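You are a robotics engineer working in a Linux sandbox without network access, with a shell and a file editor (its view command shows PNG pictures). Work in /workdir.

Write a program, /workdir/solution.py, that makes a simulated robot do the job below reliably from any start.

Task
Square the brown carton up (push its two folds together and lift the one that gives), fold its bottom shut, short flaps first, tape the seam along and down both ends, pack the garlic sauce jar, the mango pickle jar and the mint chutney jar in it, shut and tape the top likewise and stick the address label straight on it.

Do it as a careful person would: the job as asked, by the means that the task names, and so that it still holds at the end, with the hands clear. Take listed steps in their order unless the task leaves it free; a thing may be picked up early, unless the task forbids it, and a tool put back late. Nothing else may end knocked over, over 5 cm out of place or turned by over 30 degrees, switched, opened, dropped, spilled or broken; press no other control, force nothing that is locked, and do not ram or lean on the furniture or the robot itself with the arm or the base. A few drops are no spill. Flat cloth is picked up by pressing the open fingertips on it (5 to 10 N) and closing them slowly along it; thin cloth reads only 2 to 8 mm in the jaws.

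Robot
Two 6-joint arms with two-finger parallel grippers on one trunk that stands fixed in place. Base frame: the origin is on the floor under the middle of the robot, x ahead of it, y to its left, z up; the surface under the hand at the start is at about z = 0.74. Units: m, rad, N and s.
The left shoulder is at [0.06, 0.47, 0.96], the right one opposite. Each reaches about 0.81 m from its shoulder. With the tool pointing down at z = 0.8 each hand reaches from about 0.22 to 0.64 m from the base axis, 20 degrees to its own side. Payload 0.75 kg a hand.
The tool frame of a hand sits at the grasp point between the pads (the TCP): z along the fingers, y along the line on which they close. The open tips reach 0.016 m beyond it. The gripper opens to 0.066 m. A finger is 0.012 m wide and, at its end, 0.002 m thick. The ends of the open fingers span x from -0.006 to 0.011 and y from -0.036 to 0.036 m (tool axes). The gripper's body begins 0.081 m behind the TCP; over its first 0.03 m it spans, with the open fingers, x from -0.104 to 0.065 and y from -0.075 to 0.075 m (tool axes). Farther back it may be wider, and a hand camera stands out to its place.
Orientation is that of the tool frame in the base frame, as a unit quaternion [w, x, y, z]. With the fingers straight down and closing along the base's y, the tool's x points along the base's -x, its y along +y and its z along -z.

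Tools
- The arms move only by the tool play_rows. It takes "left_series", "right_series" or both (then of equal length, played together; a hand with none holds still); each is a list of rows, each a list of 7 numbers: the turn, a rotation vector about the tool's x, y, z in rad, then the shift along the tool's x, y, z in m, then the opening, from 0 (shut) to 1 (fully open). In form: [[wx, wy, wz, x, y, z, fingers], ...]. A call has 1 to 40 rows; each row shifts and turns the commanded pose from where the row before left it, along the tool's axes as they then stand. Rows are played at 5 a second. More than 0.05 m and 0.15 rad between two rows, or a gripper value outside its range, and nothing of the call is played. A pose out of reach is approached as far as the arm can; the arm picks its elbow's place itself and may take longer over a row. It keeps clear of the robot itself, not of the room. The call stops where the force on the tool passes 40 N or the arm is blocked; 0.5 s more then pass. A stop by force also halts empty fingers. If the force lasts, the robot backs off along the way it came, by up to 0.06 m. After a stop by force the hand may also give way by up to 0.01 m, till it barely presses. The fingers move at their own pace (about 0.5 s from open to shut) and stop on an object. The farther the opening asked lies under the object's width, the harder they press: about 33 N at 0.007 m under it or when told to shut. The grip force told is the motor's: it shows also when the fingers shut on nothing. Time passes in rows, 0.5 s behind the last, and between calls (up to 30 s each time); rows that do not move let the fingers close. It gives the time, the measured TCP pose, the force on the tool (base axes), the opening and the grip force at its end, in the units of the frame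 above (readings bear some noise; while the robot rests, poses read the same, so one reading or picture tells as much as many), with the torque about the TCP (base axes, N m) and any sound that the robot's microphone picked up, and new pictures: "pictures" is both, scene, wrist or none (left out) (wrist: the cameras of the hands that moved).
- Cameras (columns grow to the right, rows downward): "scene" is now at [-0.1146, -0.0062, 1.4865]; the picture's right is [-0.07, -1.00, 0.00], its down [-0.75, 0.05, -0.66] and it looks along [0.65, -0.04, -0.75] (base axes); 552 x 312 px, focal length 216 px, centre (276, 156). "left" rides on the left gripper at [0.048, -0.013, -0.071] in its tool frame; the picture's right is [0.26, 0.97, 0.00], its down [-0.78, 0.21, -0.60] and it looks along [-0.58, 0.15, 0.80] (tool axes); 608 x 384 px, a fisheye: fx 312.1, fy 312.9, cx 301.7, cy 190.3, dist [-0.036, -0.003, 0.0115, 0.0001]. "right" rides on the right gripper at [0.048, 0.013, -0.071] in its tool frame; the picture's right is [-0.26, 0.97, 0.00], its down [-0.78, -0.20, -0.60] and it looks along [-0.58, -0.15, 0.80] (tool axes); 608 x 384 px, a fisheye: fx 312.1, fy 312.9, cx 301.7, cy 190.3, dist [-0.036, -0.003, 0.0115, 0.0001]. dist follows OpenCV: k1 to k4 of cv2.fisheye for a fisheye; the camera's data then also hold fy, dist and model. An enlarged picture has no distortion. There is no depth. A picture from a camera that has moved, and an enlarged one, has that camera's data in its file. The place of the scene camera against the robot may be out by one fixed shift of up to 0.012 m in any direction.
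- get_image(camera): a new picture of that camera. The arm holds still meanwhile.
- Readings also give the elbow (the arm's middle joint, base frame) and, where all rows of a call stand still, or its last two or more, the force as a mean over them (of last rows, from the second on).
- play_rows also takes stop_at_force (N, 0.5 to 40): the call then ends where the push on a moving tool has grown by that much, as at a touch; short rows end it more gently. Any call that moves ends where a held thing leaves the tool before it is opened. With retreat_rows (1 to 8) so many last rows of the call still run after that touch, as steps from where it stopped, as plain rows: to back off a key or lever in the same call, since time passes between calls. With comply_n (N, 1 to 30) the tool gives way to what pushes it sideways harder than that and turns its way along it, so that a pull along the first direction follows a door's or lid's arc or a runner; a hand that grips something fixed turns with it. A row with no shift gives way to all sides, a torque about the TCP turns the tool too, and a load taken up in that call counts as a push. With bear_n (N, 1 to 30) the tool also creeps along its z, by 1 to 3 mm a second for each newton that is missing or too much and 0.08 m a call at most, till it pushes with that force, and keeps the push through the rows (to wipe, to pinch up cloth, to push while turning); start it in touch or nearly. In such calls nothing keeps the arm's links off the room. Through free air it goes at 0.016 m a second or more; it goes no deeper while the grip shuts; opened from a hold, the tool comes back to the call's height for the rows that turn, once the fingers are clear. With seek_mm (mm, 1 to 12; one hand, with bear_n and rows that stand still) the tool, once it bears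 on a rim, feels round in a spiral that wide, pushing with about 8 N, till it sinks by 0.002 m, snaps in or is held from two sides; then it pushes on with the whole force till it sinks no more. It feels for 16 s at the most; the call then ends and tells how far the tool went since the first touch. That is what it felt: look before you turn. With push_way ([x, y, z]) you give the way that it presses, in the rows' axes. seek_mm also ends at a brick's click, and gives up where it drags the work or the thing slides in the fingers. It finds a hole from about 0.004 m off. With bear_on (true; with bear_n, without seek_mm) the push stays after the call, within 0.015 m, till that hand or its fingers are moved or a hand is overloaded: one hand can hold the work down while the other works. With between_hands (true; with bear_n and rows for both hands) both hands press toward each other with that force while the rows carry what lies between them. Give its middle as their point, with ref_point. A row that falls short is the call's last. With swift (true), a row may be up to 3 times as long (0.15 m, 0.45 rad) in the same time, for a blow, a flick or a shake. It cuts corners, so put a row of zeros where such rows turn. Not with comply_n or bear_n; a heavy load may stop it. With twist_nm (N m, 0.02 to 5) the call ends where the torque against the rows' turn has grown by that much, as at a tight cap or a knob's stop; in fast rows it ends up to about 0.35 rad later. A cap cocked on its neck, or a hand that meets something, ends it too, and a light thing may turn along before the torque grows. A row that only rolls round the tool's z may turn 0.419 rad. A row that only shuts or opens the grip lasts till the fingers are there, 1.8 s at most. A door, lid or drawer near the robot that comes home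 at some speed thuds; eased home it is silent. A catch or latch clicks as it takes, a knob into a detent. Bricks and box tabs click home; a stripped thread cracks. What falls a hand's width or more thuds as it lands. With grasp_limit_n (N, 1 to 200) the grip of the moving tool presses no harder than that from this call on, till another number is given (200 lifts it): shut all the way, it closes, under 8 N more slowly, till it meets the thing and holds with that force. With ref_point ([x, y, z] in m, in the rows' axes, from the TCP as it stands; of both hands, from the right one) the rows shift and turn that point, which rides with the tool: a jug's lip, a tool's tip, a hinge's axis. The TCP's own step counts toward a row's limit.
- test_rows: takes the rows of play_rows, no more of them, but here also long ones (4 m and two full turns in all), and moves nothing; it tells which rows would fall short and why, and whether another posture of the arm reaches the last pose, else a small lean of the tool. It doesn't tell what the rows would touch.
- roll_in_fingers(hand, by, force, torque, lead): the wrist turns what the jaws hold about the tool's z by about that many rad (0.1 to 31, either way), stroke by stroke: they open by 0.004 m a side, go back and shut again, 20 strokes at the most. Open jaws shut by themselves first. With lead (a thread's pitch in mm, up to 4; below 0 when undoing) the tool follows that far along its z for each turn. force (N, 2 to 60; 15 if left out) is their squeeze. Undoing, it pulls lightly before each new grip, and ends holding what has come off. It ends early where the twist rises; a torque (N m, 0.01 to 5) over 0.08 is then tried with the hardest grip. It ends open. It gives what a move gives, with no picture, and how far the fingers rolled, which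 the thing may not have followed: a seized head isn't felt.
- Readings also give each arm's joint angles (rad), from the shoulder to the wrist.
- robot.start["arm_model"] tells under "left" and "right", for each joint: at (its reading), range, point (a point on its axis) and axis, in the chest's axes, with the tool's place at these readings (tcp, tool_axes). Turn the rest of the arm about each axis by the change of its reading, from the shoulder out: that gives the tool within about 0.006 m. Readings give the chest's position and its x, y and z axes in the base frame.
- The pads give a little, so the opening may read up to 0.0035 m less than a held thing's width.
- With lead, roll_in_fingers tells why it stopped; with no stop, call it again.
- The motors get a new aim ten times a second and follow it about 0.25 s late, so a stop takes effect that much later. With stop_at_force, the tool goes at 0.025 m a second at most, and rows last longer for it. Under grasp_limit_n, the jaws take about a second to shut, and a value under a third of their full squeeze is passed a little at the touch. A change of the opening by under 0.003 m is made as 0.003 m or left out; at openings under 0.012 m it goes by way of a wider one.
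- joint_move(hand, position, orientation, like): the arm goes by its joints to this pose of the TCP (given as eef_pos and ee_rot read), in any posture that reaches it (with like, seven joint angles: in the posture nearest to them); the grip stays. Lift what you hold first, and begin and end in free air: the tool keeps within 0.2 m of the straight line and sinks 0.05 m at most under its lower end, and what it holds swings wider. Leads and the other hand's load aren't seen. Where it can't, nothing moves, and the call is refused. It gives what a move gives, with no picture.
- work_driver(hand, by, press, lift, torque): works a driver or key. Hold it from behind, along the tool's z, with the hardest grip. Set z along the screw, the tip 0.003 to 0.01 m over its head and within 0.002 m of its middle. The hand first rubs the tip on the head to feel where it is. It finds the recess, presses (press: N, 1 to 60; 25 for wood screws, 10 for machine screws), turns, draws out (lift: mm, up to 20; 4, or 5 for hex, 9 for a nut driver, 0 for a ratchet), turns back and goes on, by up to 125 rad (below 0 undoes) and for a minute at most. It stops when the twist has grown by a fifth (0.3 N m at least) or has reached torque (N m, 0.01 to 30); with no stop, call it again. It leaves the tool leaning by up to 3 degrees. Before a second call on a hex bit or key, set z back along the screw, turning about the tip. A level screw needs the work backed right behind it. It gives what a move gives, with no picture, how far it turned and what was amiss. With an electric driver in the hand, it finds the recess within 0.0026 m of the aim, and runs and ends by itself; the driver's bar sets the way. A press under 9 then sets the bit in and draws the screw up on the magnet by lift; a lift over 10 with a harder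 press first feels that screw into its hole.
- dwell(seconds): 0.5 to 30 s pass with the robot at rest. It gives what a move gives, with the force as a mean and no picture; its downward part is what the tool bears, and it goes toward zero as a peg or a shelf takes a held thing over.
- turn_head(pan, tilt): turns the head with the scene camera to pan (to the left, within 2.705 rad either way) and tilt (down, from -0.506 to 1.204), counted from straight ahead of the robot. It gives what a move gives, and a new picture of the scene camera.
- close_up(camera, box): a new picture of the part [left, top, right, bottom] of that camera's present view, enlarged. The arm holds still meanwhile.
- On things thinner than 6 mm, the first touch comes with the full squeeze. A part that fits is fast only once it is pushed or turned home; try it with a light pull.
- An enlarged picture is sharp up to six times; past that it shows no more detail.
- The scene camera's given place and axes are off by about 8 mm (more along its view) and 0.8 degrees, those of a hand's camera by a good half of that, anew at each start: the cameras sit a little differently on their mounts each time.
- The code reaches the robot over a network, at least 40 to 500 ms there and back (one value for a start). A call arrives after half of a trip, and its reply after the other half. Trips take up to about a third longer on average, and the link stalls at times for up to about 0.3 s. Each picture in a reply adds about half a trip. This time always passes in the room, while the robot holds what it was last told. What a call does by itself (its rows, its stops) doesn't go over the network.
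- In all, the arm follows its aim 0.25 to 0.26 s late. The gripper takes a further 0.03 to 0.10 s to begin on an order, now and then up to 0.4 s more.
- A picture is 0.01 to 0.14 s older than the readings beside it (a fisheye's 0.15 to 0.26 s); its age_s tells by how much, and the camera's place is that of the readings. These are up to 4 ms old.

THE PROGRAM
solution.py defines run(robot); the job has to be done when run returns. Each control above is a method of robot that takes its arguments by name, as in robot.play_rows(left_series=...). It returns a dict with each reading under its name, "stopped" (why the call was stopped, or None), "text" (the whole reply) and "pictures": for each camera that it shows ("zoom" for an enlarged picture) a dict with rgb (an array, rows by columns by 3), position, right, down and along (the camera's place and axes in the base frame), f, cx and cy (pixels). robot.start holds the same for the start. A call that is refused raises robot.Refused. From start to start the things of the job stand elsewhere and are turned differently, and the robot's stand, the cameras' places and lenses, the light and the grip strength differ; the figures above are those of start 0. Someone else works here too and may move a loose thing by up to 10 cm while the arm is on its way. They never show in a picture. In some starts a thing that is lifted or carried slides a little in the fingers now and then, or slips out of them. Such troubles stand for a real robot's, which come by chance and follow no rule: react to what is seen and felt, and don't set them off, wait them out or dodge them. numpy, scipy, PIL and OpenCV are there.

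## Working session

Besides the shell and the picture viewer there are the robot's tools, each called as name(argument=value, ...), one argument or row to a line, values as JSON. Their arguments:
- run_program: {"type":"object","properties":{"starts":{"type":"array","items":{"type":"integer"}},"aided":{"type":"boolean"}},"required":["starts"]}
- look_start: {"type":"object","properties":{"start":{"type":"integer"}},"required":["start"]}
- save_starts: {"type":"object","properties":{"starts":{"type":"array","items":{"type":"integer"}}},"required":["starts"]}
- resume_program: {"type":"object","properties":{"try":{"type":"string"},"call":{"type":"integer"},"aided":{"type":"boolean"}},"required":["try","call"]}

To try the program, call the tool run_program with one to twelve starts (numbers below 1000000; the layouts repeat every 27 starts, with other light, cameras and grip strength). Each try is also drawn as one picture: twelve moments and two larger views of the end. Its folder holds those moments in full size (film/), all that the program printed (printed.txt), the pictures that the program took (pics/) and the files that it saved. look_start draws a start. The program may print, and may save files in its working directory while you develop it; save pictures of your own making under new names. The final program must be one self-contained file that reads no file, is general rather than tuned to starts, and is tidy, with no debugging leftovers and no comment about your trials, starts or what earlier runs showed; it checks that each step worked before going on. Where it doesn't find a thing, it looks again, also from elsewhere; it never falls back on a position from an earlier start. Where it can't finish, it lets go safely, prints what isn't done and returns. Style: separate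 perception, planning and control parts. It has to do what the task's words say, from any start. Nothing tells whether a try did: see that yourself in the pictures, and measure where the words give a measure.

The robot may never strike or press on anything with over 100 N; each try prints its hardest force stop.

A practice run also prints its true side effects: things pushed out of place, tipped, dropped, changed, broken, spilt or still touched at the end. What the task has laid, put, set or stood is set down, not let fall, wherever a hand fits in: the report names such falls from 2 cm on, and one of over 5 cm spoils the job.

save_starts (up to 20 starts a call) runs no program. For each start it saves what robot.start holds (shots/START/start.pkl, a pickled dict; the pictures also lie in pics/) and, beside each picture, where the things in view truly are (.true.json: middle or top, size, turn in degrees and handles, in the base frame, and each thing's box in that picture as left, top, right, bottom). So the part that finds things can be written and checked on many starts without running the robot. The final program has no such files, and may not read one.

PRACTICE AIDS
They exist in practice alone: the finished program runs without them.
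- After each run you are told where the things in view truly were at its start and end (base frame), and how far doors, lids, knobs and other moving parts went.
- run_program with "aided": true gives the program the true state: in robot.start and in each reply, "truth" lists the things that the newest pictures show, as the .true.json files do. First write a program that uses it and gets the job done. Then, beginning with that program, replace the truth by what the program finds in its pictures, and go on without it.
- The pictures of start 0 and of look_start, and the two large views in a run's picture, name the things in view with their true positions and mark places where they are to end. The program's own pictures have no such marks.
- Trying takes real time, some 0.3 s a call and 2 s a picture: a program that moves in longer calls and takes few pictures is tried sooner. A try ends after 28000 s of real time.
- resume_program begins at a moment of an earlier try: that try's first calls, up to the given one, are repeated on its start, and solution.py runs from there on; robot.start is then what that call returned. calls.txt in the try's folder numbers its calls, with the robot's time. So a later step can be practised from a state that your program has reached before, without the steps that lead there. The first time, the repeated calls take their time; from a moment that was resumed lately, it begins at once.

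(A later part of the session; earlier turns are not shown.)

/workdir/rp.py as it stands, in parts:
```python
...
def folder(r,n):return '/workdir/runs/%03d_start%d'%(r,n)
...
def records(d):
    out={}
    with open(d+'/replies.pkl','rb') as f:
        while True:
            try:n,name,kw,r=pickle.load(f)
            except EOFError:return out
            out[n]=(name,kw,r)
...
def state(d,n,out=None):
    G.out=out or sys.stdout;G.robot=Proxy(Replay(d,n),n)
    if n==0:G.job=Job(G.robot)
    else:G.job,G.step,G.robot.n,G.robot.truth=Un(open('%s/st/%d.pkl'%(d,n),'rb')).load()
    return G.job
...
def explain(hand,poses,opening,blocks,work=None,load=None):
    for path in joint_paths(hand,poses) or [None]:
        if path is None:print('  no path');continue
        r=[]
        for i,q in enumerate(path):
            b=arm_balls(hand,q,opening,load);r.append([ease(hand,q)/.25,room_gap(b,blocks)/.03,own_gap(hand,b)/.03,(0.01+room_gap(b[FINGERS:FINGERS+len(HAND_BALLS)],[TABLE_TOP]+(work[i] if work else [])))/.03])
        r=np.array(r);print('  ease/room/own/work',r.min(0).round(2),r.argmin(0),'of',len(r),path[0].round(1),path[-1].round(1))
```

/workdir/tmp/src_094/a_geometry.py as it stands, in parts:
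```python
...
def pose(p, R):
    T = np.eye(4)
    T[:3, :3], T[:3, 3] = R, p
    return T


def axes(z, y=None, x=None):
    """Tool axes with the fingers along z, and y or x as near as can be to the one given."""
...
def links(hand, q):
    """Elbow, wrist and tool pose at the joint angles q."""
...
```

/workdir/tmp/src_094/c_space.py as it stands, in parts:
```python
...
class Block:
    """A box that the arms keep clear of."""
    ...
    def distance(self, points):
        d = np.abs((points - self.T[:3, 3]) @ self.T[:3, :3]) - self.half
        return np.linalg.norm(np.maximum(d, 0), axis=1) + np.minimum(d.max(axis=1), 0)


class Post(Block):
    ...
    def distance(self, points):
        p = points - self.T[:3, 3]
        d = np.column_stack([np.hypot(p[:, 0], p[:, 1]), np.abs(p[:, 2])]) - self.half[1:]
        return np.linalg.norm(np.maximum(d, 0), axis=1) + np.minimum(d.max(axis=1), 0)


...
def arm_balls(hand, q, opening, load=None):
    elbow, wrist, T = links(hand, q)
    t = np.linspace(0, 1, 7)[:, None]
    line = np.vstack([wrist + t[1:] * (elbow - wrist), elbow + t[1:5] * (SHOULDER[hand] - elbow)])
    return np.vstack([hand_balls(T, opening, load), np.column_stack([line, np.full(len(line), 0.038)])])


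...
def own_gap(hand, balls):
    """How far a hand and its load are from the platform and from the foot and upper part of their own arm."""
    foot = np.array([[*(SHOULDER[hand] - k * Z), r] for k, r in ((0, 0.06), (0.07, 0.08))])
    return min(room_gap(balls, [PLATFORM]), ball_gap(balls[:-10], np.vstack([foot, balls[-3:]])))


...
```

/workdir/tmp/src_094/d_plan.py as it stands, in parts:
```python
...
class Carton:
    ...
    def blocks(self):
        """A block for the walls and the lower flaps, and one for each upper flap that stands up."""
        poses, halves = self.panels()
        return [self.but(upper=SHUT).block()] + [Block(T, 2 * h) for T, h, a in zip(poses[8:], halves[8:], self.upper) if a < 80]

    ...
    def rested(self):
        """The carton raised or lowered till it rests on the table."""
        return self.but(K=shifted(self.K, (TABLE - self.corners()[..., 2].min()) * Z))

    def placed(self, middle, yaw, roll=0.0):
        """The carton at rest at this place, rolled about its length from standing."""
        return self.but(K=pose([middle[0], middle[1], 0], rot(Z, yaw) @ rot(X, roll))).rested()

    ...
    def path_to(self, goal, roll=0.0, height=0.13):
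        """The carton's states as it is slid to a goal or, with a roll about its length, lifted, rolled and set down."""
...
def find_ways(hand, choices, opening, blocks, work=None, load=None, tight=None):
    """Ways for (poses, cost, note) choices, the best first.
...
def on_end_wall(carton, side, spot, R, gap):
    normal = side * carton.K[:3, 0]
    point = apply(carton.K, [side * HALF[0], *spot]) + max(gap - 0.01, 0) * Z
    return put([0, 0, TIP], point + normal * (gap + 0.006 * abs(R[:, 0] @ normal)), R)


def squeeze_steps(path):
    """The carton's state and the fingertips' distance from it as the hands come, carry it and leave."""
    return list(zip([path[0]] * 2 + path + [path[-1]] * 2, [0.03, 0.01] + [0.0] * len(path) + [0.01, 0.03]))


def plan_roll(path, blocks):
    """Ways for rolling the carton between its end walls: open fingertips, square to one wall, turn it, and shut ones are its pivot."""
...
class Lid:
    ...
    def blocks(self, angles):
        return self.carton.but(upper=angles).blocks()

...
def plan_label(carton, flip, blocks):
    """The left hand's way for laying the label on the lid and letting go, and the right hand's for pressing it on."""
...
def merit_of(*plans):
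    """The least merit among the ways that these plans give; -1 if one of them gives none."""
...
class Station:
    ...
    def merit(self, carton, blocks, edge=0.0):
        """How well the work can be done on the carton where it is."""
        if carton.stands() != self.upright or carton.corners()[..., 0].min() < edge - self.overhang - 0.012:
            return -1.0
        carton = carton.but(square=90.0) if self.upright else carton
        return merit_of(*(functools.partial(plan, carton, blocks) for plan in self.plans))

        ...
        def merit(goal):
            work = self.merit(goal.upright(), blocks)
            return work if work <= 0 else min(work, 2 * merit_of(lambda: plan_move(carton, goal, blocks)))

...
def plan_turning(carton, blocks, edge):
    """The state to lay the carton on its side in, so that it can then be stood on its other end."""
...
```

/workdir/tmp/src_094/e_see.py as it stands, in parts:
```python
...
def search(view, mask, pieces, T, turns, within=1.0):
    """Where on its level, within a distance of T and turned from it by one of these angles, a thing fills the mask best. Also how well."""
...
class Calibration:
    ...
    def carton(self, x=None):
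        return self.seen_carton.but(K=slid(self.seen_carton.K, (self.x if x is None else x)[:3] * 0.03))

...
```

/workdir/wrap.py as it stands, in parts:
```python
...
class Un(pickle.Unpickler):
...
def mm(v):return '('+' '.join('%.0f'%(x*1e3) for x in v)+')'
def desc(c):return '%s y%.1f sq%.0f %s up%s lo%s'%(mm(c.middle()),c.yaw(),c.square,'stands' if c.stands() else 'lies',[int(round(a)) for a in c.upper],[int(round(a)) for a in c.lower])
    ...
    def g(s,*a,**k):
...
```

```bash
cd /workdir && cat > tmp/b1.py <<'E'
import sys;sys.path.insert(0,'/workdir')
from rp import *
ok=[]
for d in sorted(glob.glob('/workdir/runs/0[89]*_start*')):
    if not os.path.exists(d+'/replies.pkl'):continue
    try:R=records(d)
    except Exception as e:continue
    for n,(name,kw,r) in R.items():
        if isinstance(r,str):
            print(d[-12:],n,name,'REFUSED',r[:60]);continue
        if 'left_eef_pos' not in r:continue
        m=re.search(r"(\w+) hand out of reach.*",r['text'])
        for h in HANDS:
            q=np.array(r[h+'_joint angles'])[[0,1,3,4,5,6]];b=arm_balls(h,q,r[h+'_finger_gap']/JAW);g=PLATFORM.distance(b[:,:3])-b[:,3]
            e,w,T=links(h,q)
            if m and m[1]==h:print(d[-12:],n,m[0][:6],m[0][55:150],'plat %.3f ball %d'%(g.min(),g.argmin()-len(b)),'own %.3f'%own_gap(h,b),'wrist',mm(w),'tcp',mm(T[:3,3]))
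            elif g.min()<0.03:ok.append((round(g.min(),3),g.argmin()-len(b),d[-12:],n,h,mm(w)))
    records.cache_clear()
for o in sorted(ok)[:25]:print(o)
E
python3 tmp/b1.py 2>&1 | tail -60
```

```text
085_start217 394 left h n: row 17 (row 17: the arm can't take that pose from this posture; short by 0.022 m and 0.087 r plat 0.182 ball -1 own 0.182 wrist (353 278 1166) tcp (514 178 1103)
085_start218 58 right  an: row 5 (row 5: the arm can't take that pose from this posture; short by 0.018 m and 0.105 ra plat 0.177 ball -1 own 0.177 wrist (344 -257 1077) tcp (477 -159 964)
086_start216 270 left h n: row 14 (row 14: the arm can't take that pose from this posture; short by 0.016 m and 0.105 r plat 0.183 ball -1 own 0.183 wrist (340 300 1231) tcp (508 195 1211)
086_start217 159 right  an: row 16 (row 16: the arm can't take that pose from this posture; short by 0.01 m and 0.052 r plat 0.184 ball -1 own 0.184 wrist (340 -377 1225) tcp (528 -317 1195)
086_start219 718 left h n: row 27 (row 27: the arm can't take that pose from this posture; short by 0.022 m and 0.122 r plat 0.182 ball -1 own 0.182 wrist (305 235 1141) tcp (440 111 1062)
086_start233 202 right  an: row 17 (row 17: the arm can't take that pose from this posture; short by 0.019 m and 0.087  plat 0.184 ball -1 own 0.184 wrist (356 -355 1230) tcp (541 -283 1207)
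089_start245 36 left h n: row 4 (row 4: the arm can't take that pose from this posture; short by 0.005 m and 0.035 rad plat 0.147 ball -1 own 0.147 wrist (371 104 984) tcp (476 -22 870)
093_start276 443 left h n: row 17 (row 17: the arm can't take that pose from this posture; short by 0.011 m and 0.035 r plat 0.181 ball -1 own 0.181 wrist (388 316 1187) tcp (564 237 1137)
093_start288 534 left h n: row 13 (row 13: the arm can't take that pose from this posture; short by 0.013 m and 0.035 r plat 0.179 ball -1 own 0.179 wrist (260 148 1173) tcp (365 -15 1123)
093_start291 162 left h n: row 17 (row 17: the arm can't take that pose from this posture; short by 0.024 m and 0.105 r plat 0.183 ball -1 own 0.183 wrist (312 281 1133) tcp (457 177 1043)
093_start295 637 left h n: row 12 (row 12: the arm can't take that pose from this posture; short by 0.013 m and 0.07 ra plat 0.127 ball -24 own 0.127 wrist (321 328 976) tcp (412 281 805)
094_start278 448 left h n: row 3 (row 3: the arm would meet the robot's body; short by 0.009 m and 0.0 rad) plat -0.007 ball -20 own -0.007 wrist (100 76 891) tcp (234 -72 896)
094_start278 449 joint_move REFUSED it found no way there; nothing moved
094_start278 465 left h n: row 3 (row 3: the arm would meet the robot's body; short by 0.009 m and 0.0 rad) plat -0.006 ball -20 own -0.006 wrist (100 76 891) tcp (234 -72 896)
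094_start278 466 joint_move REFUSED it found no way there; nothing moved
094_start278 472 left h n: row 10 (row 10: the arm can't take that pose from this posture; short by 0.009 m and 0.035 r plat 0.182 ball -1 own 0.182 wrist (220 193 1121) tcp (310 38 1033)
094_start278 485 left h n: row 3 (row 3: the arm would meet the robot's body; short by 0.009 m and 0.0 rad) plat -0.007 ball -20 own -0.007 wrist (99 76 891) tcp (235 -71 896)
094_start278 486 joint_move REFUSED it found no way there; nothing moved
094_start278 492 left h n: row 10 (row 10: the arm can't take that pose from this posture; short by 0.008 m and 0.017 r plat 0.183 ball -1 own 0.183 wrist (218 195 1126) tcp (309 40 1039)
094_start278 505 left h n: row 3 (row 3: the arm would meet the robot's body; short by 0.009 m and 0.0 rad) plat -0.007 ball -20 own -0.007 wrist (99 75 892) tcp (234 -71 896)
094_start278 506 joint_move REFUSED it found no way there; nothing moved
094_start278 512 left h n: row 10 (row 10: the arm can't take that pose from this posture; short by 0.009 m and 0.035 r plat 0.183 ball -1 own 0.183 wrist (218 193 1125) tcp (309 37 1040)
094_start278 525 left h n: row 3 (row 3: the arm would meet the robot's body; short by 0.01 m and 0.0 rad) plat -0.006 ball -20 own -0.006 wrist (101 77 891) tcp (235 -72 896)
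094_start278 526 joint_move REFUSED it found no way there; nothing moved
094_start286 88 right  an: row 7 (row 7: the arm can't take that pose from this posture; short by 0.011 m and 0.07 rad plat 0.075 ball -17 own 0.075 wrist (264 -512 1027) tcp (384 -539 870)
094_start297 177 left h n: row 14 (row 14: the arm can't take that pose from this posture; short by 0.011 m and 0.035 r plat 0.182 ball -1 own 0.182 wrist (252 162 1215) tcp (361 -4 1191)
094_start300 530 left h n: row 4 (row 4: the arm can't take that pose from this posture; short by 0.036 m and 0.087 rad plat 0.167 ball -19 own 0.167 wrist (272 170 1078) tcp (369 32 971)
094_start301 776 left h n: row 8 (row 8: the arm can't take that pose from this posture; short by 0.005 m and 0.017 rad plat 0.166 ball -22 own 0.166 wrist (259 162 1096) tcp (355 17 997)
094_start309 379 left h n: row 19 (row 19: the arm can't take that pose from this posture; short by 0.011 m and 0.087 r plat 0.180 ball -1 own 0.180 wrist (303 167 1256) tcp (425 10 1258)
(np.float64(-0.007), np.int64(-20), '094_start278', 450, 'left', '(100 76 891)')
(np.float64(-0.007), np.int64(-20), '094_start278', 487, 'left', '(100 75 891)')
(np.float64(-0.007), np.int64(-20), '094_start278', 488, 'left', '(100 75 892)')
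(np.float64(-0.007), np.int64(-20), '094_start278', 507, 'left', '(99 75 892)')
(np.float64(-0.007), np.int64(-20), '094_start278', 508, 'left', '(100 75 891)')
(np.float64(-0.006), np.int64(-20), '094_start278', 451, 'left', '(101 75 892)')
(np.float64(-0.006), np.int64(-20), '094_start278', 467, 'left', '(100 75 891)')
(np.float64(-0.006), np.int64(-20), '094_start278', 470, 'left', '(100 75 891)')
(np.float64(-0.006), np.int64(-20), '094_start278', 489, 'left', '(100 75 892)')
(np.float64(-0.006), np.int64(-20), '094_start278', 490, 'left', '(100 74 892)')
(np.float64(-0.006), np.int64(-20), '094_start278', 509, 'left', '(100 75 892)')
(np.float64(-0.006), np.int64(-20), '094_start278', 510, 'left', '(100 75 892)')
(np.float64(-0.006), np.int64(-20), '094_start278', 527, 'left', '(101 76 892)')
(np.float64(-0.005), np.int64(-20), '094_start278', 452, 'left', '(101 74 892)')
(np.float64(-0.005), np.int64(-20), '094_start278', 453, 'left', '(101 73 892)')
(np.float64(-0.005), np.int64(-20), '094_start278', 468, 'left', '(101 75 891)')
(np.float64(-0.005), np.int64(-20), '094_start278', 469, 'left', '(101 75 891)')
(np.float64(-0.005), np.int64(-20), '094_start278', 528, 'left', '(102 75 891)')
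(np.float64(-0.005), np.int64(-20), '094_start278', 529, 'left', '(102 75 892)')
(np.float64(-0.005), np.int64(-20), '094_start278', 530, 'left', '(102 75 892)')
(np.float64(-0.003), np.int64(-20), '094_start286', 442, 'left', '(92 86 903)')
(np.float64(-0.002), np.int64(-20), '094_start286', 441, 'left', '(92 86 903)')
(np.float64(-0.002), np.int64(-20), '094_start286', 443, 'left', '(92 86 903)')
(np.float64(-0.002), np.int64(-20), '094_start286', 444, 'left', '(92 86 903)')
(np.float64(-0.002), np.int64(-20), '094_start286', 445, 'left', '(92 86 903)')
```

```bash
cd /workdir && sed -n 356,402p src/d_plan.py; sed -n 498,720p src/d_plan.py
```

```text
        others = [[Block(T, 2 * h) for i, (T, h) in enumerate(zip(*p)) if i != flap] for p in panels]
        ways += find_ways(hand, choices, 0.45, blocks, [c.blocks() for c in states], tight=others)
    return best_first(ways)


def plan_jar(hand, foot, slant, blocks, beside=()):
    """Ways down to a jar that stands, or is to stand, on this spot, beside other jars."""
    choices = []
    for turn in range(0, 360, 15):
        T = pose(foot, rot(Z, turn)) @ jar_grip(slant)
        choices.append(([shifted(T, 0.09 * Z), T], 0.001 * abs(rot_log(T[:3, :3].T @ axes(-Z, x=SHOULDER[hand] - foot))[2]), turn))
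    return find_ways(hand, choices, 1.0, blocks, [list(beside)] * 2, tight=[beside] * 2)


def plan_packing(carton, blocks, spot=None, held_at=None):
    """The right hand's ways down to three spots in the carton, or to one of them. Near the ends, the jar is tipped to make room for the hand."""
    poses, halves = carton.panels()
    walls = [Block(poses[i], 2 * halves[i]) for i in (0, 1, 2, 3, 8, 9, 10, 11)]
    ways, packed = [], []
    for i, (x, y, side) in enumerate(((0.0, 0.034, -1), (0.05, 0.033, 1), (-0.05, 0.033, 1))):
        foot, choices = np.array([x, side * y, CARD * (1.5 if x else 0.5) - HALF[2]]), []
        slants = () if spot not in (i, None) else (held_at,) if held_at else (16, 20, 24)
        for turn, slant, tip in itertools.product((20, 25, 30) if x else (-20, -10, 0, 10, 20), slants, (6, 10) if x else (0,)):
            J = carton.K @ pose(foot, rot(Y, -tip * np.sign(x)) @ rot(Z, -side * (90 + turn * (np.sign(x) or 1))))
            T = J @ jar_grip(slant)
            room = min(room_gap(hand_balls(shifted(T, h * Z), 0.9), walls) for h in (0, 0.02, 0.04, 0.06))
            choices.append(([shifted(T, h * Z) for h in (0.19, 0.1, 0.0)], 0.01 * tip - 100 * room, (slant, apply(carton.K, foot), round(room, 4), turn, tip)))
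        ways += find_ways("right", choices, 0.9, blocks, [packed] * 3, tight=[packed] * 3)[:1]
        packed = packed + [jar_post(apply(carton.K, foot))]
    if len(ways) < (3 if spot is None else 1):
        raise Trouble("the hand cannot reach into the carton")
    return ways


def plan_relay(spots, slant, blocks):
    """Of these spots, a free one where the left hand can stand a jar and the right hand can take it at this slant."""
    spots = [p for p in spots if room_gap(np.array([[*(p + 0.02 * Z), JAR_RADIUS]]), blocks) > 0.03]
    best = (0.0, None)
    for p in sorted(spots, key=lambda p: max(np.linalg.norm(p - s) for s in SHOULDER.values()))[:25]:
        best = max(best, (merit_of(lambda: plan_jar("left", p, 20, blocks)[:1], lambda: plan_jar("right", p, slant, blocks)[:1]), p), key=lambda b: b[0])
        if best[0] > 0.7:
            break
    if best[1] is None:
        raise Trouble("there is no spot where a jar can change hands")
    return best[1]


    return find_ways("right", choices, 0.75, blocks)


def plan_gun_aside(gun, blocks):
    """A place for the gun that is farther from the carton."""
    places = [pose([x, min(gun[1, 3] - 0.06, -0.535), GUN_HEIGHT], rot(Z, yaw)) for x in (0.42, 0.45) for yaw in (-10, 0, 10)]
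    return max(places, key=lambda T: merit_of(lambda: plan_gun(T, GUN_GRIP, blocks)[:1]))


def plan_shorts(carton, blocks):
    """Ways for folding both short flaps down and leaving them."""
    lid, angles = Lid(carton), (0, 15, 30, 45, 60, 75, 90, 102, 75, 55)
    work = [lid.blocks((0, a, 0, a)) for a in (0, *angles, 55)]
    ways = []
    for hand, side in zip(HANDS, (LEFT, RIGHT)):
        strokes = {note: lid.fold(side, angles, *note) for note in itertools.product((1, -1), (15, 24))}
        choices = [(poses + [shifted(poses[-1], 0.08 * Z)], 0.02 * (note[1] - 15), note) for note, poses in strokes.items()]
        ways.append(find_ways(hand, choices, 0.8, blocks, work))
    return best_pair([ways])


def plan_hooks(carton, blocks):
    """Ways for tipping the far flap over the short ones, the right hand's going on to crease it; and the left hand's for creasing the near flap."""
    lid, near, lefts, rights, nears = Lid(carton), np.clip(carton.upper[NEAR], 0, 35), [], [], []

    def ways(hand, lid, poses, grips, angles, cost, note):
        work = [lid.blocks((a, 60 if i < 2 else 90, near, 60 if i < 2 else 90)) for i, a in enumerate(angles)]
        return find_ways(hand, [(poses, cost, note)], grips, blocks, work)

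    for flip, rise in itertools.product((1, -1), (36, 42)):
        lefts += ways("left", lid, *lid.hook(-1, flip, rise), 0.01 * (42 - rise), (flip, rise))
        for low in (20, 30):
            both = zip(lid.hook(1, flip, rise), lid.crease(flip, low, (43, 60, 74, 78, 80, 82, 60, 40), -0.004))
            rights += ways("right", lid, *(a[:-1] + b[1:] for a, b in both), 0.01 * (42 - rise), (flip, rise, low))
    left, right = best_pair([(best_first(lefts), best_first(rights))])
    lid, angles = Lid(carton, half_turn=True), np.maximum((0, 0, 5, 28, 52, 76, 58, 38), near)
    for flip, low in itertools.product((1, -1), (20, 30, 40)):
        nears += ways("left", lid, *lid.crease(flip, low, angles, 0.007), 0.005 * (low - 20) + 0.1 * (flip == left.note[0]), (flip, low))
    return left, right, way_beside(nears, np.vstack(right.balls[2 + Lid.ROLLS:]))


def plan_longs(carton, blocks):
    """Ways for folding both long flaps down and leaving them."""
    ways = []
    for hand, side in zip(HANDS, (NEAR, FAR)):
        lid, found = Lid(carton, hand == "left"), []
        first = np.clip(carton.upper[side], 0, 40)
        for note in itertools.product((1, -1), (35, 45), (15, 30, 40)):
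            poses, angles = lid.shut(*note, first)
            cost = 0.005 * abs(note[2] - 35 + first / 2)
            found += find_ways(hand, [(poses, cost, note)], 0.0, blocks, [lid.blocks((a, 90, a, 90)) for a in angles])
        ways.append(best_first(found))
    return best_pair([ways])


def plan_stroke(carton, grip, blocks):
    """The gun hand's way over the carton."""
    lid = Lid(carton)
    poses = lid.stroke(grip, lid.STROKE)[0]
    ways = find_ways("right", [(poses, 0, None)], 0.33, blocks, [lid.blocks(SHUT)] * len(poses), held_balls(grip, GUN_BALLS))
    return [best_way(ways, "lead the gun over the carton")]


def plan_taping(carton, grip, blocks):
    """The gun hand's way, and the other hand's ways for holding the flaps shut at first and the carton still at last."""
    lid, (stroke,) = Lid(carton), plan_stroke(carton, grip, blocks)
    flat, top = lid.blocks(SHUT), lid.STROKE.index(lid.TOP[0])
    first = [(p, cost + 0.01 * abs(note[2]), note) for p, cost, note in lid.holds([(-0.035, 0), (-0.06, 0)], (-15, 0, 15), 0.09)]
    last = lid.holds([(x, y) for x in (-0.04, 0.0, 0.03) for y in (0.02, 0.05)], (-110, -90, -70, -50), 0.04)
    return (stroke, way_beside(find_ways("left", first, 1.0, blocks, [flat] * 2), np.vstack(stroke.balls[:top + lid.TACKS])),
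            way_beside(find_ways("left", last, 1.0, blocks, [flat] * 2), np.vstack(stroke.balls[top + len(lid.TOP) - 1:])))


# The label's frame lies in its middle: x from its free end to the feeder, z out of its printed side.
LABEL = np.array([0.1, 0.062])
LABEL_PINCH = np.array([0.016 - LABEL[0] / 2, 0, 0])


def on_label(label, pitch, flip, offset=(0, 0, 0)):
    """The tool's pose with the fingertips above and under the label's free end, pointing along it and down by this pitch."""
    return label @ put([0, 0, TIP], LABEL_PINCH + offset, axes(lean(X, 90 - pitch), y=flip * Z))


def plan_peel(label, blocks):
    """The left hand's ways to the label's free end, and up and back with it."""
    choices = []
    for pitch, flip in itertools.product((20, 26, 32), (1, -1)):
        steps = [(pitch, -0.06, 0.04), (pitch, -0.03, 0.002), (pitch, 0, 0), (pitch + 5, 0.003, 0.02), (pitch + 10, 0.006, 0.05), (pitch + 10, 0.0, 0.11)]
        choices.append(([on_label(label, p, flip, (x, 0, z)) for p, x, z in steps], 0.02 * pitch, (pitch, flip)))
    return find_ways("left", choices, 0.45, blocks)


def plan_label(carton, flip, blocks):
    """The left hand's way for laying the label on the lid and letting go, and the right hand's for pressing it on."""
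    lid, best = Lid(carton), []
    flat = lid.blocks(SHUT)
    steps = ((0.006, 0.09), (0.006, 0.05), (0.005, 0.035), (0.003, 0.022), (0.001, 0.011), (0.001, 0.014), (-0.03, 0.024), (-0.06, 0.07))
    for side in (0.033, -0.033):
        place = lid.T @ pose([0, side, CARD / 2], np.eye(3))
        lays = find_ways("left", [([on_label(place, 22, flip, (x, 0, z)) for x, z in steps], 0, place)], [0] * 5 + [0.2] * 3, blocks, [flat] * len(steps))
        choices = []
        for turn, slant, way in itertools.product((90, 120, 150, 180), (15, 30), (1, -1)):
            R = axes(lean(heading(turn), slant), x=way * heading(turn))
            spots = [(0.03, 0.05), (0.03, 0.0), (0.03, 0.012), (0.0, 0.012), (0.0, 0.0)]
            spots += [(x, h) for x, h in ((0.0, 0.012), (-0.033, 0.015), (-0.033, 0.0), (-0.033, 0.05))]
            choices.append(([lid.touch(np.array([x, side, CARD / 2 + h]), Z, R) for x, h in spots], 0.01 * slant, (turn, slant, way)))
        presses = find_ways("right", choices, 0.45, blocks, [flat] * 9)
        for lay, press in itertools.product(lays[:2], presses[:12]):
            gap = ball_gap(np.vstack(lay.balls[4:]), np.vstack(press.balls[:5]))
            best.append((min(lay.merit, press.merit, gap / 0.02), lay, press))
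    merit, lay, press = max(best, key=lambda b: b[0], default=(-1, None, None))
    if merit < -0.3:
        raise Trouble("the hands find no way to put the label on")
    return lay, press


# ======================================================================
# Planning: where to put the carton
# ======================================================================

def merit_of(*plans):
    """The least merit among the ways that these plans give; -1 if one of them gives none."""
    least = 1.0
    for plan in plans:
        try:
            least = min(least, min((way.merit for way in plan()), default=-1.0))
        except Trouble:
            least = -1.0
        if least < 0:
            break
    return least


def places_round(carton, wish, roll, blocks, edge, overhang):
    """Resting states of the carton round a wished place (x, y, yaw), each with its cost; those with room, the cheapest first."""
    found, shape = [], carton.placed((0, 0), 0, roll)
    for turn in (0, -7, 7, -14, 14, -22, 22):
        state = shape.but(K=turned(shape.K, rot(Z, wish[2] + turn), np.zeros(3)))
        block = state.block()
        skin = apply(block.T, SKIN * block.half)
        skin = skin[skin[:, 2] < TABLE + 0.02]
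        for dx, dy in itertools.product(np.arange(-0.045, 0.091, 0.015), np.arange(-0.135, 0.076, 0.015)):
            middle = np.array([wish[0] + dx, wish[1] + dy, 0])
            if skin[:, 0].min() + middle[0] > edge - overhang:
                room = min(b.distance(skin + middle).min() for b in blocks)
                if room > 0.01:
                    found.append((2 * np.hypot(dx, dy) + 0.005 * abs(turn) + 5 * max(0.025 - room, 0), state.but(K=shifted(state.K, middle))))
    return sorted(found, key=lambda place: place[0])


def best_place(places, merit, enough, most=40):
    """The first of these places that has enough merit, else the best of those tried; and its merit. Places next to poor ones are passed over."""
    tried, best = [], (-1.0, 0.0, None)
    for cost, carton in places:
        if any(value < enough - 0.15 and apart(carton.K, other.K)[0] < 0.02 and apart(carton.K, other.K)[1] < 0.15 for value, _, other in tried):
            continue
        tried.append((merit(carton), cost, carton))
        best = max(tried, key=lambda t: min(t[0], enough) - 0.2 * t[1] - (t[0] <= 0))
        if tried[-1][0] >= enough or len(tried) >= (most if best[0] > 0.5 * enough else 3 * most):
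            break
    return best[2], best[0]


def path_merit(path, blocks):
    """1 if the carton passes these blocks with room to spare, under 0 if it comes against them."""
    needed = min(path[0].room(blocks) - 0.003, 0.003)
    return min((min(carton.room(blocks) for carton in path[1:]) - needed) / 0.007, 1.0)


def plan_move(carton, goal, blocks):
    """The ways of the hands that bring the carton to a goal: sliding it, or rolling it up on to its far end."""
    path = carton.path_to(goal, 0 if carton.stands() or carton.flat() else -90)
    merit = path_merit(path, blocks)
    if merit <= 0:
        raise Trouble("something is in the carton's way")
    if carton.flat():
        ways = plan_sliding(path, blocks)
    else:
        flaps, asides = ((8 + NEAR, 8 + FAR), (0.0, 0.04, 0.08)) if carton.stands() else ((4 + NEAR,), (0.0,))
        ways = [best_way(plan_pinch(path, flaps, asides, blocks), "move the carton")]
    for way in ways:
        way.merit = min(way.merit, merit)
    return ways


class Station:
    """Where a kind of work on the carton goes well (x, y, yaw), the plans that it takes, and how far the carton may jut over the table's edge."""

    def __init__(self, wish, plans, enough, overhang, upright=True):
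        self.wish, self.plans, self.enough, self.overhang, self.upright = wish, plans, enough, overhang, upright

    def merit(self, carton, blocks, edge=0.0):
        """How well the work can be done on the carton where it is."""
        if carton.stands() != self.upright or carton.corners()[..., 0].min() < edge - self.overhang - 0.012:
            return -1.0
        carton = carton.but(square=90.0) if self.upright else carton
        return merit_of(*(functools.partial(plan, carton, blocks) for plan in self.plans))

    def place(self, carton, blocks, edge):
        """The state to bring the carton to, and its merit."""
        roll = 0 if carton.stands() else -90 if carton.flat() else 180

        def merit(goal):
            work = self.merit(goal.upright(), blocks)
            return work if work <= 0 else min(work, 2 * merit_of(lambda: plan_move(carton, goal, blocks)))

        return best_place(places_round(carton, self.wish, roll, blocks, edge, self.overhang), merit, self.enough)


def plan_raising(carton, blocks):
    """A way for standing the carton up after it has been squared where it lies."""
    tube = carton.but(square=86.0, K=shifted(carton.K, 0.015 * carton.K[:3, 0])).rested()
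    return plan_pinch(tube.path_to(tube.placed(FOLDING.wish, FOLDING.wish[2], 180), -90), (4 + NEAR,), (0.0,), blocks[:1])[:1]


SQUARING = Station((0.455, -0.11, -77), (plan_squaring, plan_raising), 0.3, 0.0, upright=False)
FOLDING = Station((0.375, -0.06, -92), (plan_shorts, plan_hooks, plan_longs), 0.24, -0.005)
TAPING = Station((0.385, -0.135, -43), [lambda carton, blocks, plan=plan, droop=droop: plan(carton, drooped(GUN_GRIP, droop), blocks)
                                       for plan, droop in ((plan_stroke, 14), (plan_stroke, 0), (plan_taping, 7))], 0.45, 0.055)
PACKING = Station((0.41, -0.18, -75), (plan_packing,), 0.5, 0.01)


def plan_turning(carton, blocks, edge):
```

```bash
cd /workdir && for d in runs/09[34]_start*; do echo "$d $(grep -B2 -A1 '== turning' $d/log.txt | grep -o 'find_carton ([^)]*) y[^ ]*\|> start.*' | tr '\n' ' ') -> $(grep -A6 '== turning' $d/log.txt | grep -m1 -o 'find_carton ([^)]*) y[^ ]*')"; done
```

```text
runs/093_start271 find_carton (381 -135 861) y-43.2 > start l:(60,0,-1):0.97 r:(-30,-10):0.49  -> find_carton (428 -138 814) y-73.1
runs/093_start272  -> 
runs/093_start276 find_carton (385 -134 861) y-43.2 > start l:(195,10):0.23 r:(45,0,1):1.00  -> find_carton (430 -139 814) y-63.2
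runs/093_start278  -> 
runs/093_start285 find_carton (386 -135 861) y-43.3 > start l:(195,0):0.17 r:(45,0,1):1.00  -> find_carton (416 -153 814) y-58.9
runs/093_start286 find_carton (384 -134 861) y-43.5 > start l:(195,10):0.24 r:(45,0,1):1.00  -> find_carton (428 -138 814) y-62.0
runs/093_start288 find_carton (382 -135 861) y-42.1 > start l:(60,0,-1):0.97 r:(-30,-10):0.40  -> find_carton (426 -142 814) y-70.7
runs/093_start290 find_carton (384 -134 861) y-44.0 > start l:(195,10):0.26 r:(45,0,1):1.00  -> find_carton (426 -141 814) y-60.1
runs/093_start291 find_carton (391 -141 861) y-42.9 > start l:(195,10):0.40 r:(45,0,1):1.00  -> find_carton (426 -138 814) y-62.9
runs/093_start293 find_carton (390 -136 861) y-42.0 > start l:(195,10):0.30 r:(60,0,1):0.97  -> find_carton (431 -135 814) y-55.2
runs/093_start294 find_carton (382 -136 861) y-43.5 > start l:(60,0,-1):0.97 r:(165,10):0.37  -> find_carton (406 -134 814) y-35.9
runs/093_start295 find_carton (384 -137 861) y-43.2 > start l:(195,10):0.20 r:(45,0,1):1.00  -> 
runs/094_start272 find_carton (402 -150 861) y-42.5 > start l:(195,10):0.61 r:(45,30,1):0.94  -> find_carton (436 -139 814) y-55.1
runs/094_start278 find_carton (380 -134 861) y-42.8 > start l:(195,0):0.15 r:(45,0,1):1.00  -> 
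runs/094_start286 find_carton (382 -130 861) y-41.9 > start l:(195,0):0.17 r:(45,0,1):1.00  -> find_carton (435 -132 814) y-60.6
runs/094_start290 find_carton (384 -131 861) y-43.3 > start l:(195,10):0.21 r:(45,0,1):1.00  -> find_carton (428 -139 814) y-63.5
runs/094_start294 find_carton (383 -133 861) y-42.8 > start l:(60,0,-1):0.97 r:(165,10):0.33  -> find_carton (429 -142 814) y-71.7
runs/094_start297 find_carton (392 -136 861) y-44.8 > start l:(195,10):0.56 r:(45,0,1):1.00  -> find_carton (425 -141 814) y-64.4
runs/094_start300 find_carton (384 -131 861) y-42.8 > start l:(195,10):0.18 r:(45,0,1):1.00  -> find_carton (431 -139 814) y-60.9
runs/094_start301 find_carton (380 -129 861) y-42.1 > start l:(60,0,-1):0.97 r:(150,10):0.39  -> find_carton (427 -139 814) y-73.1
runs/094_start304 find_carton (369 -115 861) y-44.2 > start l:(210,10):0.04 r:(45,0,1):1.00  -> find_carton (434 -114 814) y-64.1
runs/094_start306 find_carton (376 -129 861) y-42.4 > start l:(60,0,-1):0.97 r:(150,10):0.50  -> find_carton (450 -148 814) y-66.6
runs/094_start309 find_carton (383 -132 861) y-42.4 > start l:(60,0,-1):0.97 r:(-30,-10):0.43  -> find_carton (426 -139 814) y-72.4
runs/094_start314 find_carton (381 -135 861) y-41.0 > start l:(60,0,-1):0.97 r:(150,10):0.33  -> find_carton (426 -141 814) y-71.2
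```

```bash
cd /workdir && cat > tmp/t5.py <<'E'
import sys;sys.path.insert(0,'/workdir')
from rp import *
job=state(folder(94,278),443);t=job.table;c=t.carton;blocks=t.blocks()
goal=plan_turning(c,blocks,t.edge);print(desc(c),desc(goal),t.edge)
path=c.path_to(goal,-90);steps,spot=squeeze_steps(path),(-0.028,0.024);work=[c.blocks() for c,_ in steps]
for hand,side in zip(HANDS,(-1,1)):
  for turn,tilt in itertools.product((-60,-45,-30,-15,0,15,30,45,60,120,135,150,165,180,195,210,225,240),(0,10,-10)):
    R=axes(-side*X,x=Z)@rot(Z,turn)@rot(Y,tilt);poses=[on_end_wall(c,side,spot,c.K[:3,:3]@R,gap) for c,gap in steps]
    w=find_ways(hand,[(poses,0,0)],0.8,blocks,work)
    if tilt==0 or w:print(hand,turn,tilt,[round(x.merit,2) for x in w]);explain(hand,poses,0.8,blocks,work)
E
python3 tmp/t5.py 2>&1 | grep -v "no path" | head -120
```

```text
(380 -134 861) y-42.8 sq92 stands up[90, 90, 90, 90] lo[0, 0, 0, 0] (385 -125 814) y-60.0 sq92 lies up[90, 90, 90, 90] lo[0, 0, 0, 0] 0.21600000000000005
left -60 0 []
  ease/room/own/work [ 1.68  0.37 -0.83  1.57] [11 11  1 11] of 14 [ 1.5  0.7  1.9  0.8 -1.2 -2.5] [ 1.   0.7  2.2 -0.  -1.3 -0.5]
left -45 0 []
  ease/room/own/work [ 1.17  0.37 -1.43  1.57] [ 3 11  1 11] of 14 [ 1.5  0.7  1.9  0.8 -1.2 -2.7] [ 1.   0.7  2.2 -0.  -1.3 -0.8]
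left -30 0 []
left -15 0 []
left 0 0 []
left 15 0 []
left 30 0 []
left 45 0 []
left 60 0 []
left 120 0 []
  ease/room/own/work [ 1.68 -0.6  -0.17  0.36] [11 13  1 11] of 14 [ 1.5  0.7  1.9  0.8 -1.2  0.7] [ 1.   0.7  2.2 -0.  -1.3  2.6]
left 135 0 []
  ease/room/own/work [ 1.68 -0.63 -0.14  0.79] [11 13  1 11] of 14 [ 1.5  0.7  1.9  0.8 -1.2  0.4] [ 1.   0.7  2.2 -0.  -1.3  2.4]
left 150 0 []
  ease/room/own/work [ 1.68 -0.45 -0.21  1.29] [11 13  1 11] of 14 [ 1.5  0.7  1.9  0.8 -1.2  0.1] [ 1.   0.7  2.2 -0.  -1.3  2.1]
left 165 0 []
  ease/room/own/work [ 1.68 -0.04 -0.11  1.15] [11 12  1 11] of 14 [ 1.5  0.7  1.9  0.8 -1.2 -0.1] [ 1.   0.7  2.2 -0.  -1.3  1.8]
left 180 0 [0.02]
  ease/room/own/work [1.68 0.28 0.02 1.16] [11 12  0 11] of 14 [ 1.5  0.7  1.9  0.8 -1.2 -0.4] [ 1.   0.7  2.2 -0.  -1.3  1.6]
left 195 0 [0.15]
  ease/room/own/work [1.68 0.37 0.15 1.15] [11 11  0 11] of 14 [ 1.5  0.7  1.9  0.8 -1.2 -0.6] [ 1.   0.7  2.2 -0.  -1.3  1.3]
left 210 0 []
  ease/room/own/work [ 1.68  0.37 -0.26  1.29] [11 11  1 11] of 14 [ 1.5  0.7  1.9  0.8 -1.2 -0.9] [ 1.   0.7  2.2 -0.  -1.3  1.1]
left 210 10 [0.26]
  ease/room/own/work [1.9  0.28 0.26 1.59] [11 11  2 12] of 14 [ 1.5  0.6  1.9  1.  -1.  -1.1] [ 0.9  0.6  2.2 -0.3 -1.2  1.2]
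left 225 0 []
  ease/room/own/work [ 1.68  0.37 -0.55  1.57] [11 11  1 11] of 14 [ 1.5  0.7  1.9  0.8 -1.2 -1.2] [ 1.   0.7  2.2 -0.  -1.3  0.8]
left 240 0 []
  ease/room/own/work [ 1.68  0.37 -0.57  1.57] [11 11  1 12] of 14 [ 1.5  0.7  1.9  0.8 -1.2 -1.4] [ 1.   0.7  2.2 -0.  -1.3  0.5]
right -60 0 []
right -45 0 []
right -30 0 []
right -15 0 []
right 0 0 []
right 15 0 []
right 30 0 []
right 45 0 []
right 60 0 []
right 120 0 []
right 135 0 []
right 150 0 []
right 165 0 []
right 180 0 []
right 195 0 []
right 210 0 []
right 225 0 []
right 240 0 []
```

```bash
cd /workdir && cat > tmp/t6.py <<'E'
import sys;sys.path.insert(0,'/workdir')
from rp import *
job=state(folder(94,278),443);t=job.table;c=t.carton.but(square=90.0);blocks=t.blocks()[:0]+[Block(pose([2,0,0],np.eye(3)),[.1,.1,.1])]
for yaw in (-36,-43,-50):
  print('yaw',yaw)
  for x in (0.385,0.395,0.405,0.415):
    s='%.3f'%x
    for y in (-0.12,-0.135,-0.15,-0.165):
        k=c.placed((x,y),yaw,0).but(upper=AJAR);top=k.but(lower=SHUT).rested()
        goal=k.but(upper=SHUT).placed((0.43,-0.14),-60,-90)
        try:w=plan_roll(k.but(upper=SHUT).path_to(goal,-90),blocks);m='%s%.2f'%('L' if len(w[0].note)==2 else 'R',min(a.merit for a in w))
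        except Trouble:m='-----'
        s+=' | %5.2f %5.2f %s lab%5.2f'%(TAPING.merit(k,blocks),TAPING.merit(top,blocks),m,merit_of(lambda:plan_label(top.but(upper=SHUT),1,blocks)))
    print(s)
E
time python3 tmp/t6.py 2>&1; grep -h "> start l:\[\|> start l::" runs/094*/log.txt | head; for d in runs/094_start*; do echo "$d $(grep -A30 '== sticking' $d/log.txt | grep  '> start' | tr -s ' ' | cut -d' ' -f6- | tr '\n' ' ')"; done
```

```text
yaw -36
0.385 | -1.00  0.57 L-0.04 lab 0.85 |  0.04  0.53 L-0.04 lab 0.85 |  0.08  0.51 L-0.04 lab 0.85 |  0.10  0.51 L-0.04 lab 0.85
0.395 | -1.00  0.56 L0.15 lab 0.85 | -1.00  0.53 L0.15 lab 0.85 | -1.00  0.52 L0.15 lab 0.85 | -1.00  0.52 L0.15 lab 0.85
0.405 | -1.00  0.48 L0.40 lab 0.85 | -1.00  0.52 L0.40 lab 0.85 | -1.00  0.53 L0.40 lab 0.85 | -1.00  0.49 L0.40 lab 0.85
0.415 | -1.00  0.10 L0.60 lab 0.85 | -1.00  0.15 L0.60 lab 0.85 | -1.00  0.19 L0.60 lab 0.85 | -1.00  0.21 L0.60 lab 0.85
yaw -43
0.385 |  0.70  0.64 L0.23 lab 0.85 |  0.63  0.61 L0.23 lab 0.85 |  0.54  0.54 L0.23 lab 0.85 |  0.54  0.54 L0.23 lab 0.85
0.395 |  0.70  0.64 L0.52 lab 0.85 |  0.54  0.54 L0.52 lab 0.85 |  0.54  0.54 L0.52 lab 0.85 |  0.50  0.47 L0.52 lab 0.85
0.405 |  0.54  0.55 L0.65 lab 0.85 |  0.54  0.54 L0.65 lab 0.85 |  0.54  0.54 L0.65 lab 0.85 |  0.31  0.35 L0.65 lab 0.85
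0.415 |  0.34  0.54 L0.80 lab 0.85 |  0.37  0.54 L0.80 lab 0.85 |  0.38  0.42 L0.80 lab 0.85 |  0.09  0.22 L0.80 lab 0.85
yaw -50
0.385 | -1.00  0.18 L0.61 lab 0.85 | -1.00  0.54 L0.61 lab 0.85 |  0.34  0.37 L0.61 lab 0.85 | -0.01  0.16 L0.61 lab 0.85
0.395 | -1.00  0.20 L0.80 lab 0.85 | -1.00  0.43 L0.80 lab 0.85 |  0.12  0.24 L0.80 lab 0.85 | -0.28  0.01 L0.80 lab 0.85
0.405 | -1.00  0.21 L0.80 lab 0.85 | -1.00  0.30 L0.80 lab 0.85 | -0.13  0.09 L0.80 lab 0.85 | -1.00 -1.00 L0.80 lab 0.85
0.415 | -1.00  0.22 L0.80 lab 0.85 | -1.00  0.15 L0.80 lab 0.85 | -0.45 -0.09 L0.80 lab 0.85 | -1.00 -1.00 L0.80 lab 0.85
  87   171 > start l::0.16 r::1.00
 122   230 > start l::0.08 r::0.93
 964  1898 > start l::0.90
  86   174 > start l::0.31 r::0.55
 107   203 > start l::0.44 r::1.00
 810  1549 > start l::0.90
  94   195 > start l::0.06 r::0.72
 679  1396 > start l::0.92
  77   143 > start l::0.37 r::0.61
  98   174 > start l::0.37 r::0.48
runs/094_start272 l:(20,-1):-0.02 l::0.90 r:(150,15,1):0.85 
runs/094_start278 
runs/094_start286 l:(20,1):0.04 l::0.90 r:(150,15,1):0.85 
runs/094_start290 l:(20,1):0.04 l::0.92 r:(150,15,1):0.85 
runs/094_start294 l:(20,1):0.04 l::0.90 r:(150,15,1):0.85 
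runs/094_start297 l:(20,1):0.04   
runs/094_start300 l:(20,1):0.04 l::0.88 r:(150,15,1):0.85 
runs/094_start301 l:(20,1):0.04 l::0.89 r:(150,15,1):0.85 
runs/094_start304 l:(20,1):0.04 l::0.92 r:(150,15,1):0.85 
runs/094_start306 l:(20,1):0.04 l::0.87 r:(150,15,1):0.85 
runs/094_start309 
runs/094_start314 l:(20,1):0.04 l::0.92 r:(150,15,1):0.85 
real	1m1.440s
user	0m55.548s
sys	0m5.507s
```

```bash
cd /workdir && grep -H "carton_is_still NO" runs/0[89]*/log.txt | cut -c1-170; echo; grep -H "moved [0-9][0-9]\.\|moved [0-9][0-9][0-9]" runs/09[34]*/log.txt runs/08[569]*/log.txt | awk '{for(i=1;i<=NF;i++)if($i=="moved"&&$(i+1)>19)print}' | cut -c1-190
```

```text
runs/082_start219/log.txt: 189   380   carton_is_still NO | TRUE (326 24 861) y-116.3 z[ 0.    0.01 -1.  ] sq90 bb18 bt1 fb18 lb80 rb80 
runs/086_start217/log.txt: 694  1321       carton_is_still NO | TRUE (302 -38 792) y-125.5 z[-0.  0.  1.] sq90 bt12 fb90 ft14 lb90 lt79 rb90 rt77 

runs/093_start272/log.txt: 310   592   find_gun None (509 -527 769) y19.0 moved 28.6 | TRUE (515 -526 769) y19.0 tilt0 
runs/093_start276/log.txt: 288   612   find_jar mint chutney jar right (328 62 740) moved 88.3 | TRUE (322 62 773) y-136.0 tilt0 
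runs/093_start295/log.txt: 250   454   find_gun right (496 -431 769) y10.5 moved 27.4 | TRUE (482 -437 769) y9.0 tilt0 
runs/094_start290/log.txt: 500  1024   find_jar mint chutney jar right (381 58 740) moved 87.1 | TRUE (377 54 773) y63.0 tilt0 
runs/094_start297/log.txt: 703  1323   find_jar garlic sauce jar right (326 -19 740) moved 26.7 | TRUE (323 -21 773) y-106.0 tilt0 
runs/094_start300/log.txt: 354   714   find_jar mint chutney jar right (245 5 740) moved 20.6 | TRUE (243 2 773) y-110.0 tilt0 
runs/094_start304/log.txt: 225   431     find_gun right (439 -355 769) y6.6 moved 26.3 | TRUE (444 -358 769) y5.0 tilt0 
runs/094_start304/log.txt: 691  1313   find_gun right (436 -359 769) y6.0 moved 20.4 | TRUE (441 -362 769) y5.0 tilt0 
runs/094_start309/log.txt: 807  1486   find_gun right (448 -456 769) y7.4 moved 23.1 | TRUE (447 -458 769) y7.0 tilt0 
runs/094_start314/log.txt: 555  1138   find_jar garlic sauce jar None (301 -27 740) moved 26.5 | TRUE (301 -27 773) y-121.0 tilt0 
runs/085_start218/log.txt:  63   125   find_jar garlic sauce jar None (416 117 749) moved 45.9 | TRUE (422 124 782) y80.0 tilt0 
runs/085_start218/log.txt:  65   125   find_jar mango pickle jar None (430 196 749) moved 46.2 | TRUE (435 202 782) y80.0 tilt0 
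runs/085_start218/log.txt:  66   125   find_jar mint chutney jar None (444 274 749) moved 46.4 | TRUE (449 281 782) y80.0 tilt0 
runs/085_start218/log.txt:  67   125   find_gun None (518 -513 769) y10.4 moved 50.3 | TRUE (524 -509 769) y11.0 tilt0 
runs/086_start217/log.txt: 544  1051   find_jar mango pickle jar right (366 -31 740) moved 67.2 | TRUE (368 -30 773) y-97.0 tilt0 
runs/086_start219/log.txt: 434   825   find_jar mint chutney jar right (329 -34 740) moved 70.2 | TRUE (326 -36 773) y-113.0 tilt0 
runs/086_start223/log.txt: 557  1229   find_gun None (396 -374 769) y-13.8 moved 26.5 | TRUE (402 -377 769) y-15.0 tilt0 
runs/086_start228/log.txt: 639  1171   find_gun right (450 -451 769) y7.3 moved 24.4 | TRUE (448 -452 769) y6.0 tilt0 
runs/086_start228/log.txt: 647  1195   find_label left (559 198 815) y11.0 moved 23.4 | TRUE (542 202 815) y-77.0 tilt0 
runs/086_start228/log.txt: 650  1205   find_label left (537 202 815) y13.0 moved 22.3 | TRUE (542 202 815) y-77.0 tilt0 
runs/089_start257/log.txt: 305   559   find_jar garlic sauce jar right (373 -6 740) moved 61.4 | TRUE (364 -6 773) y110.0 tilt0 
```

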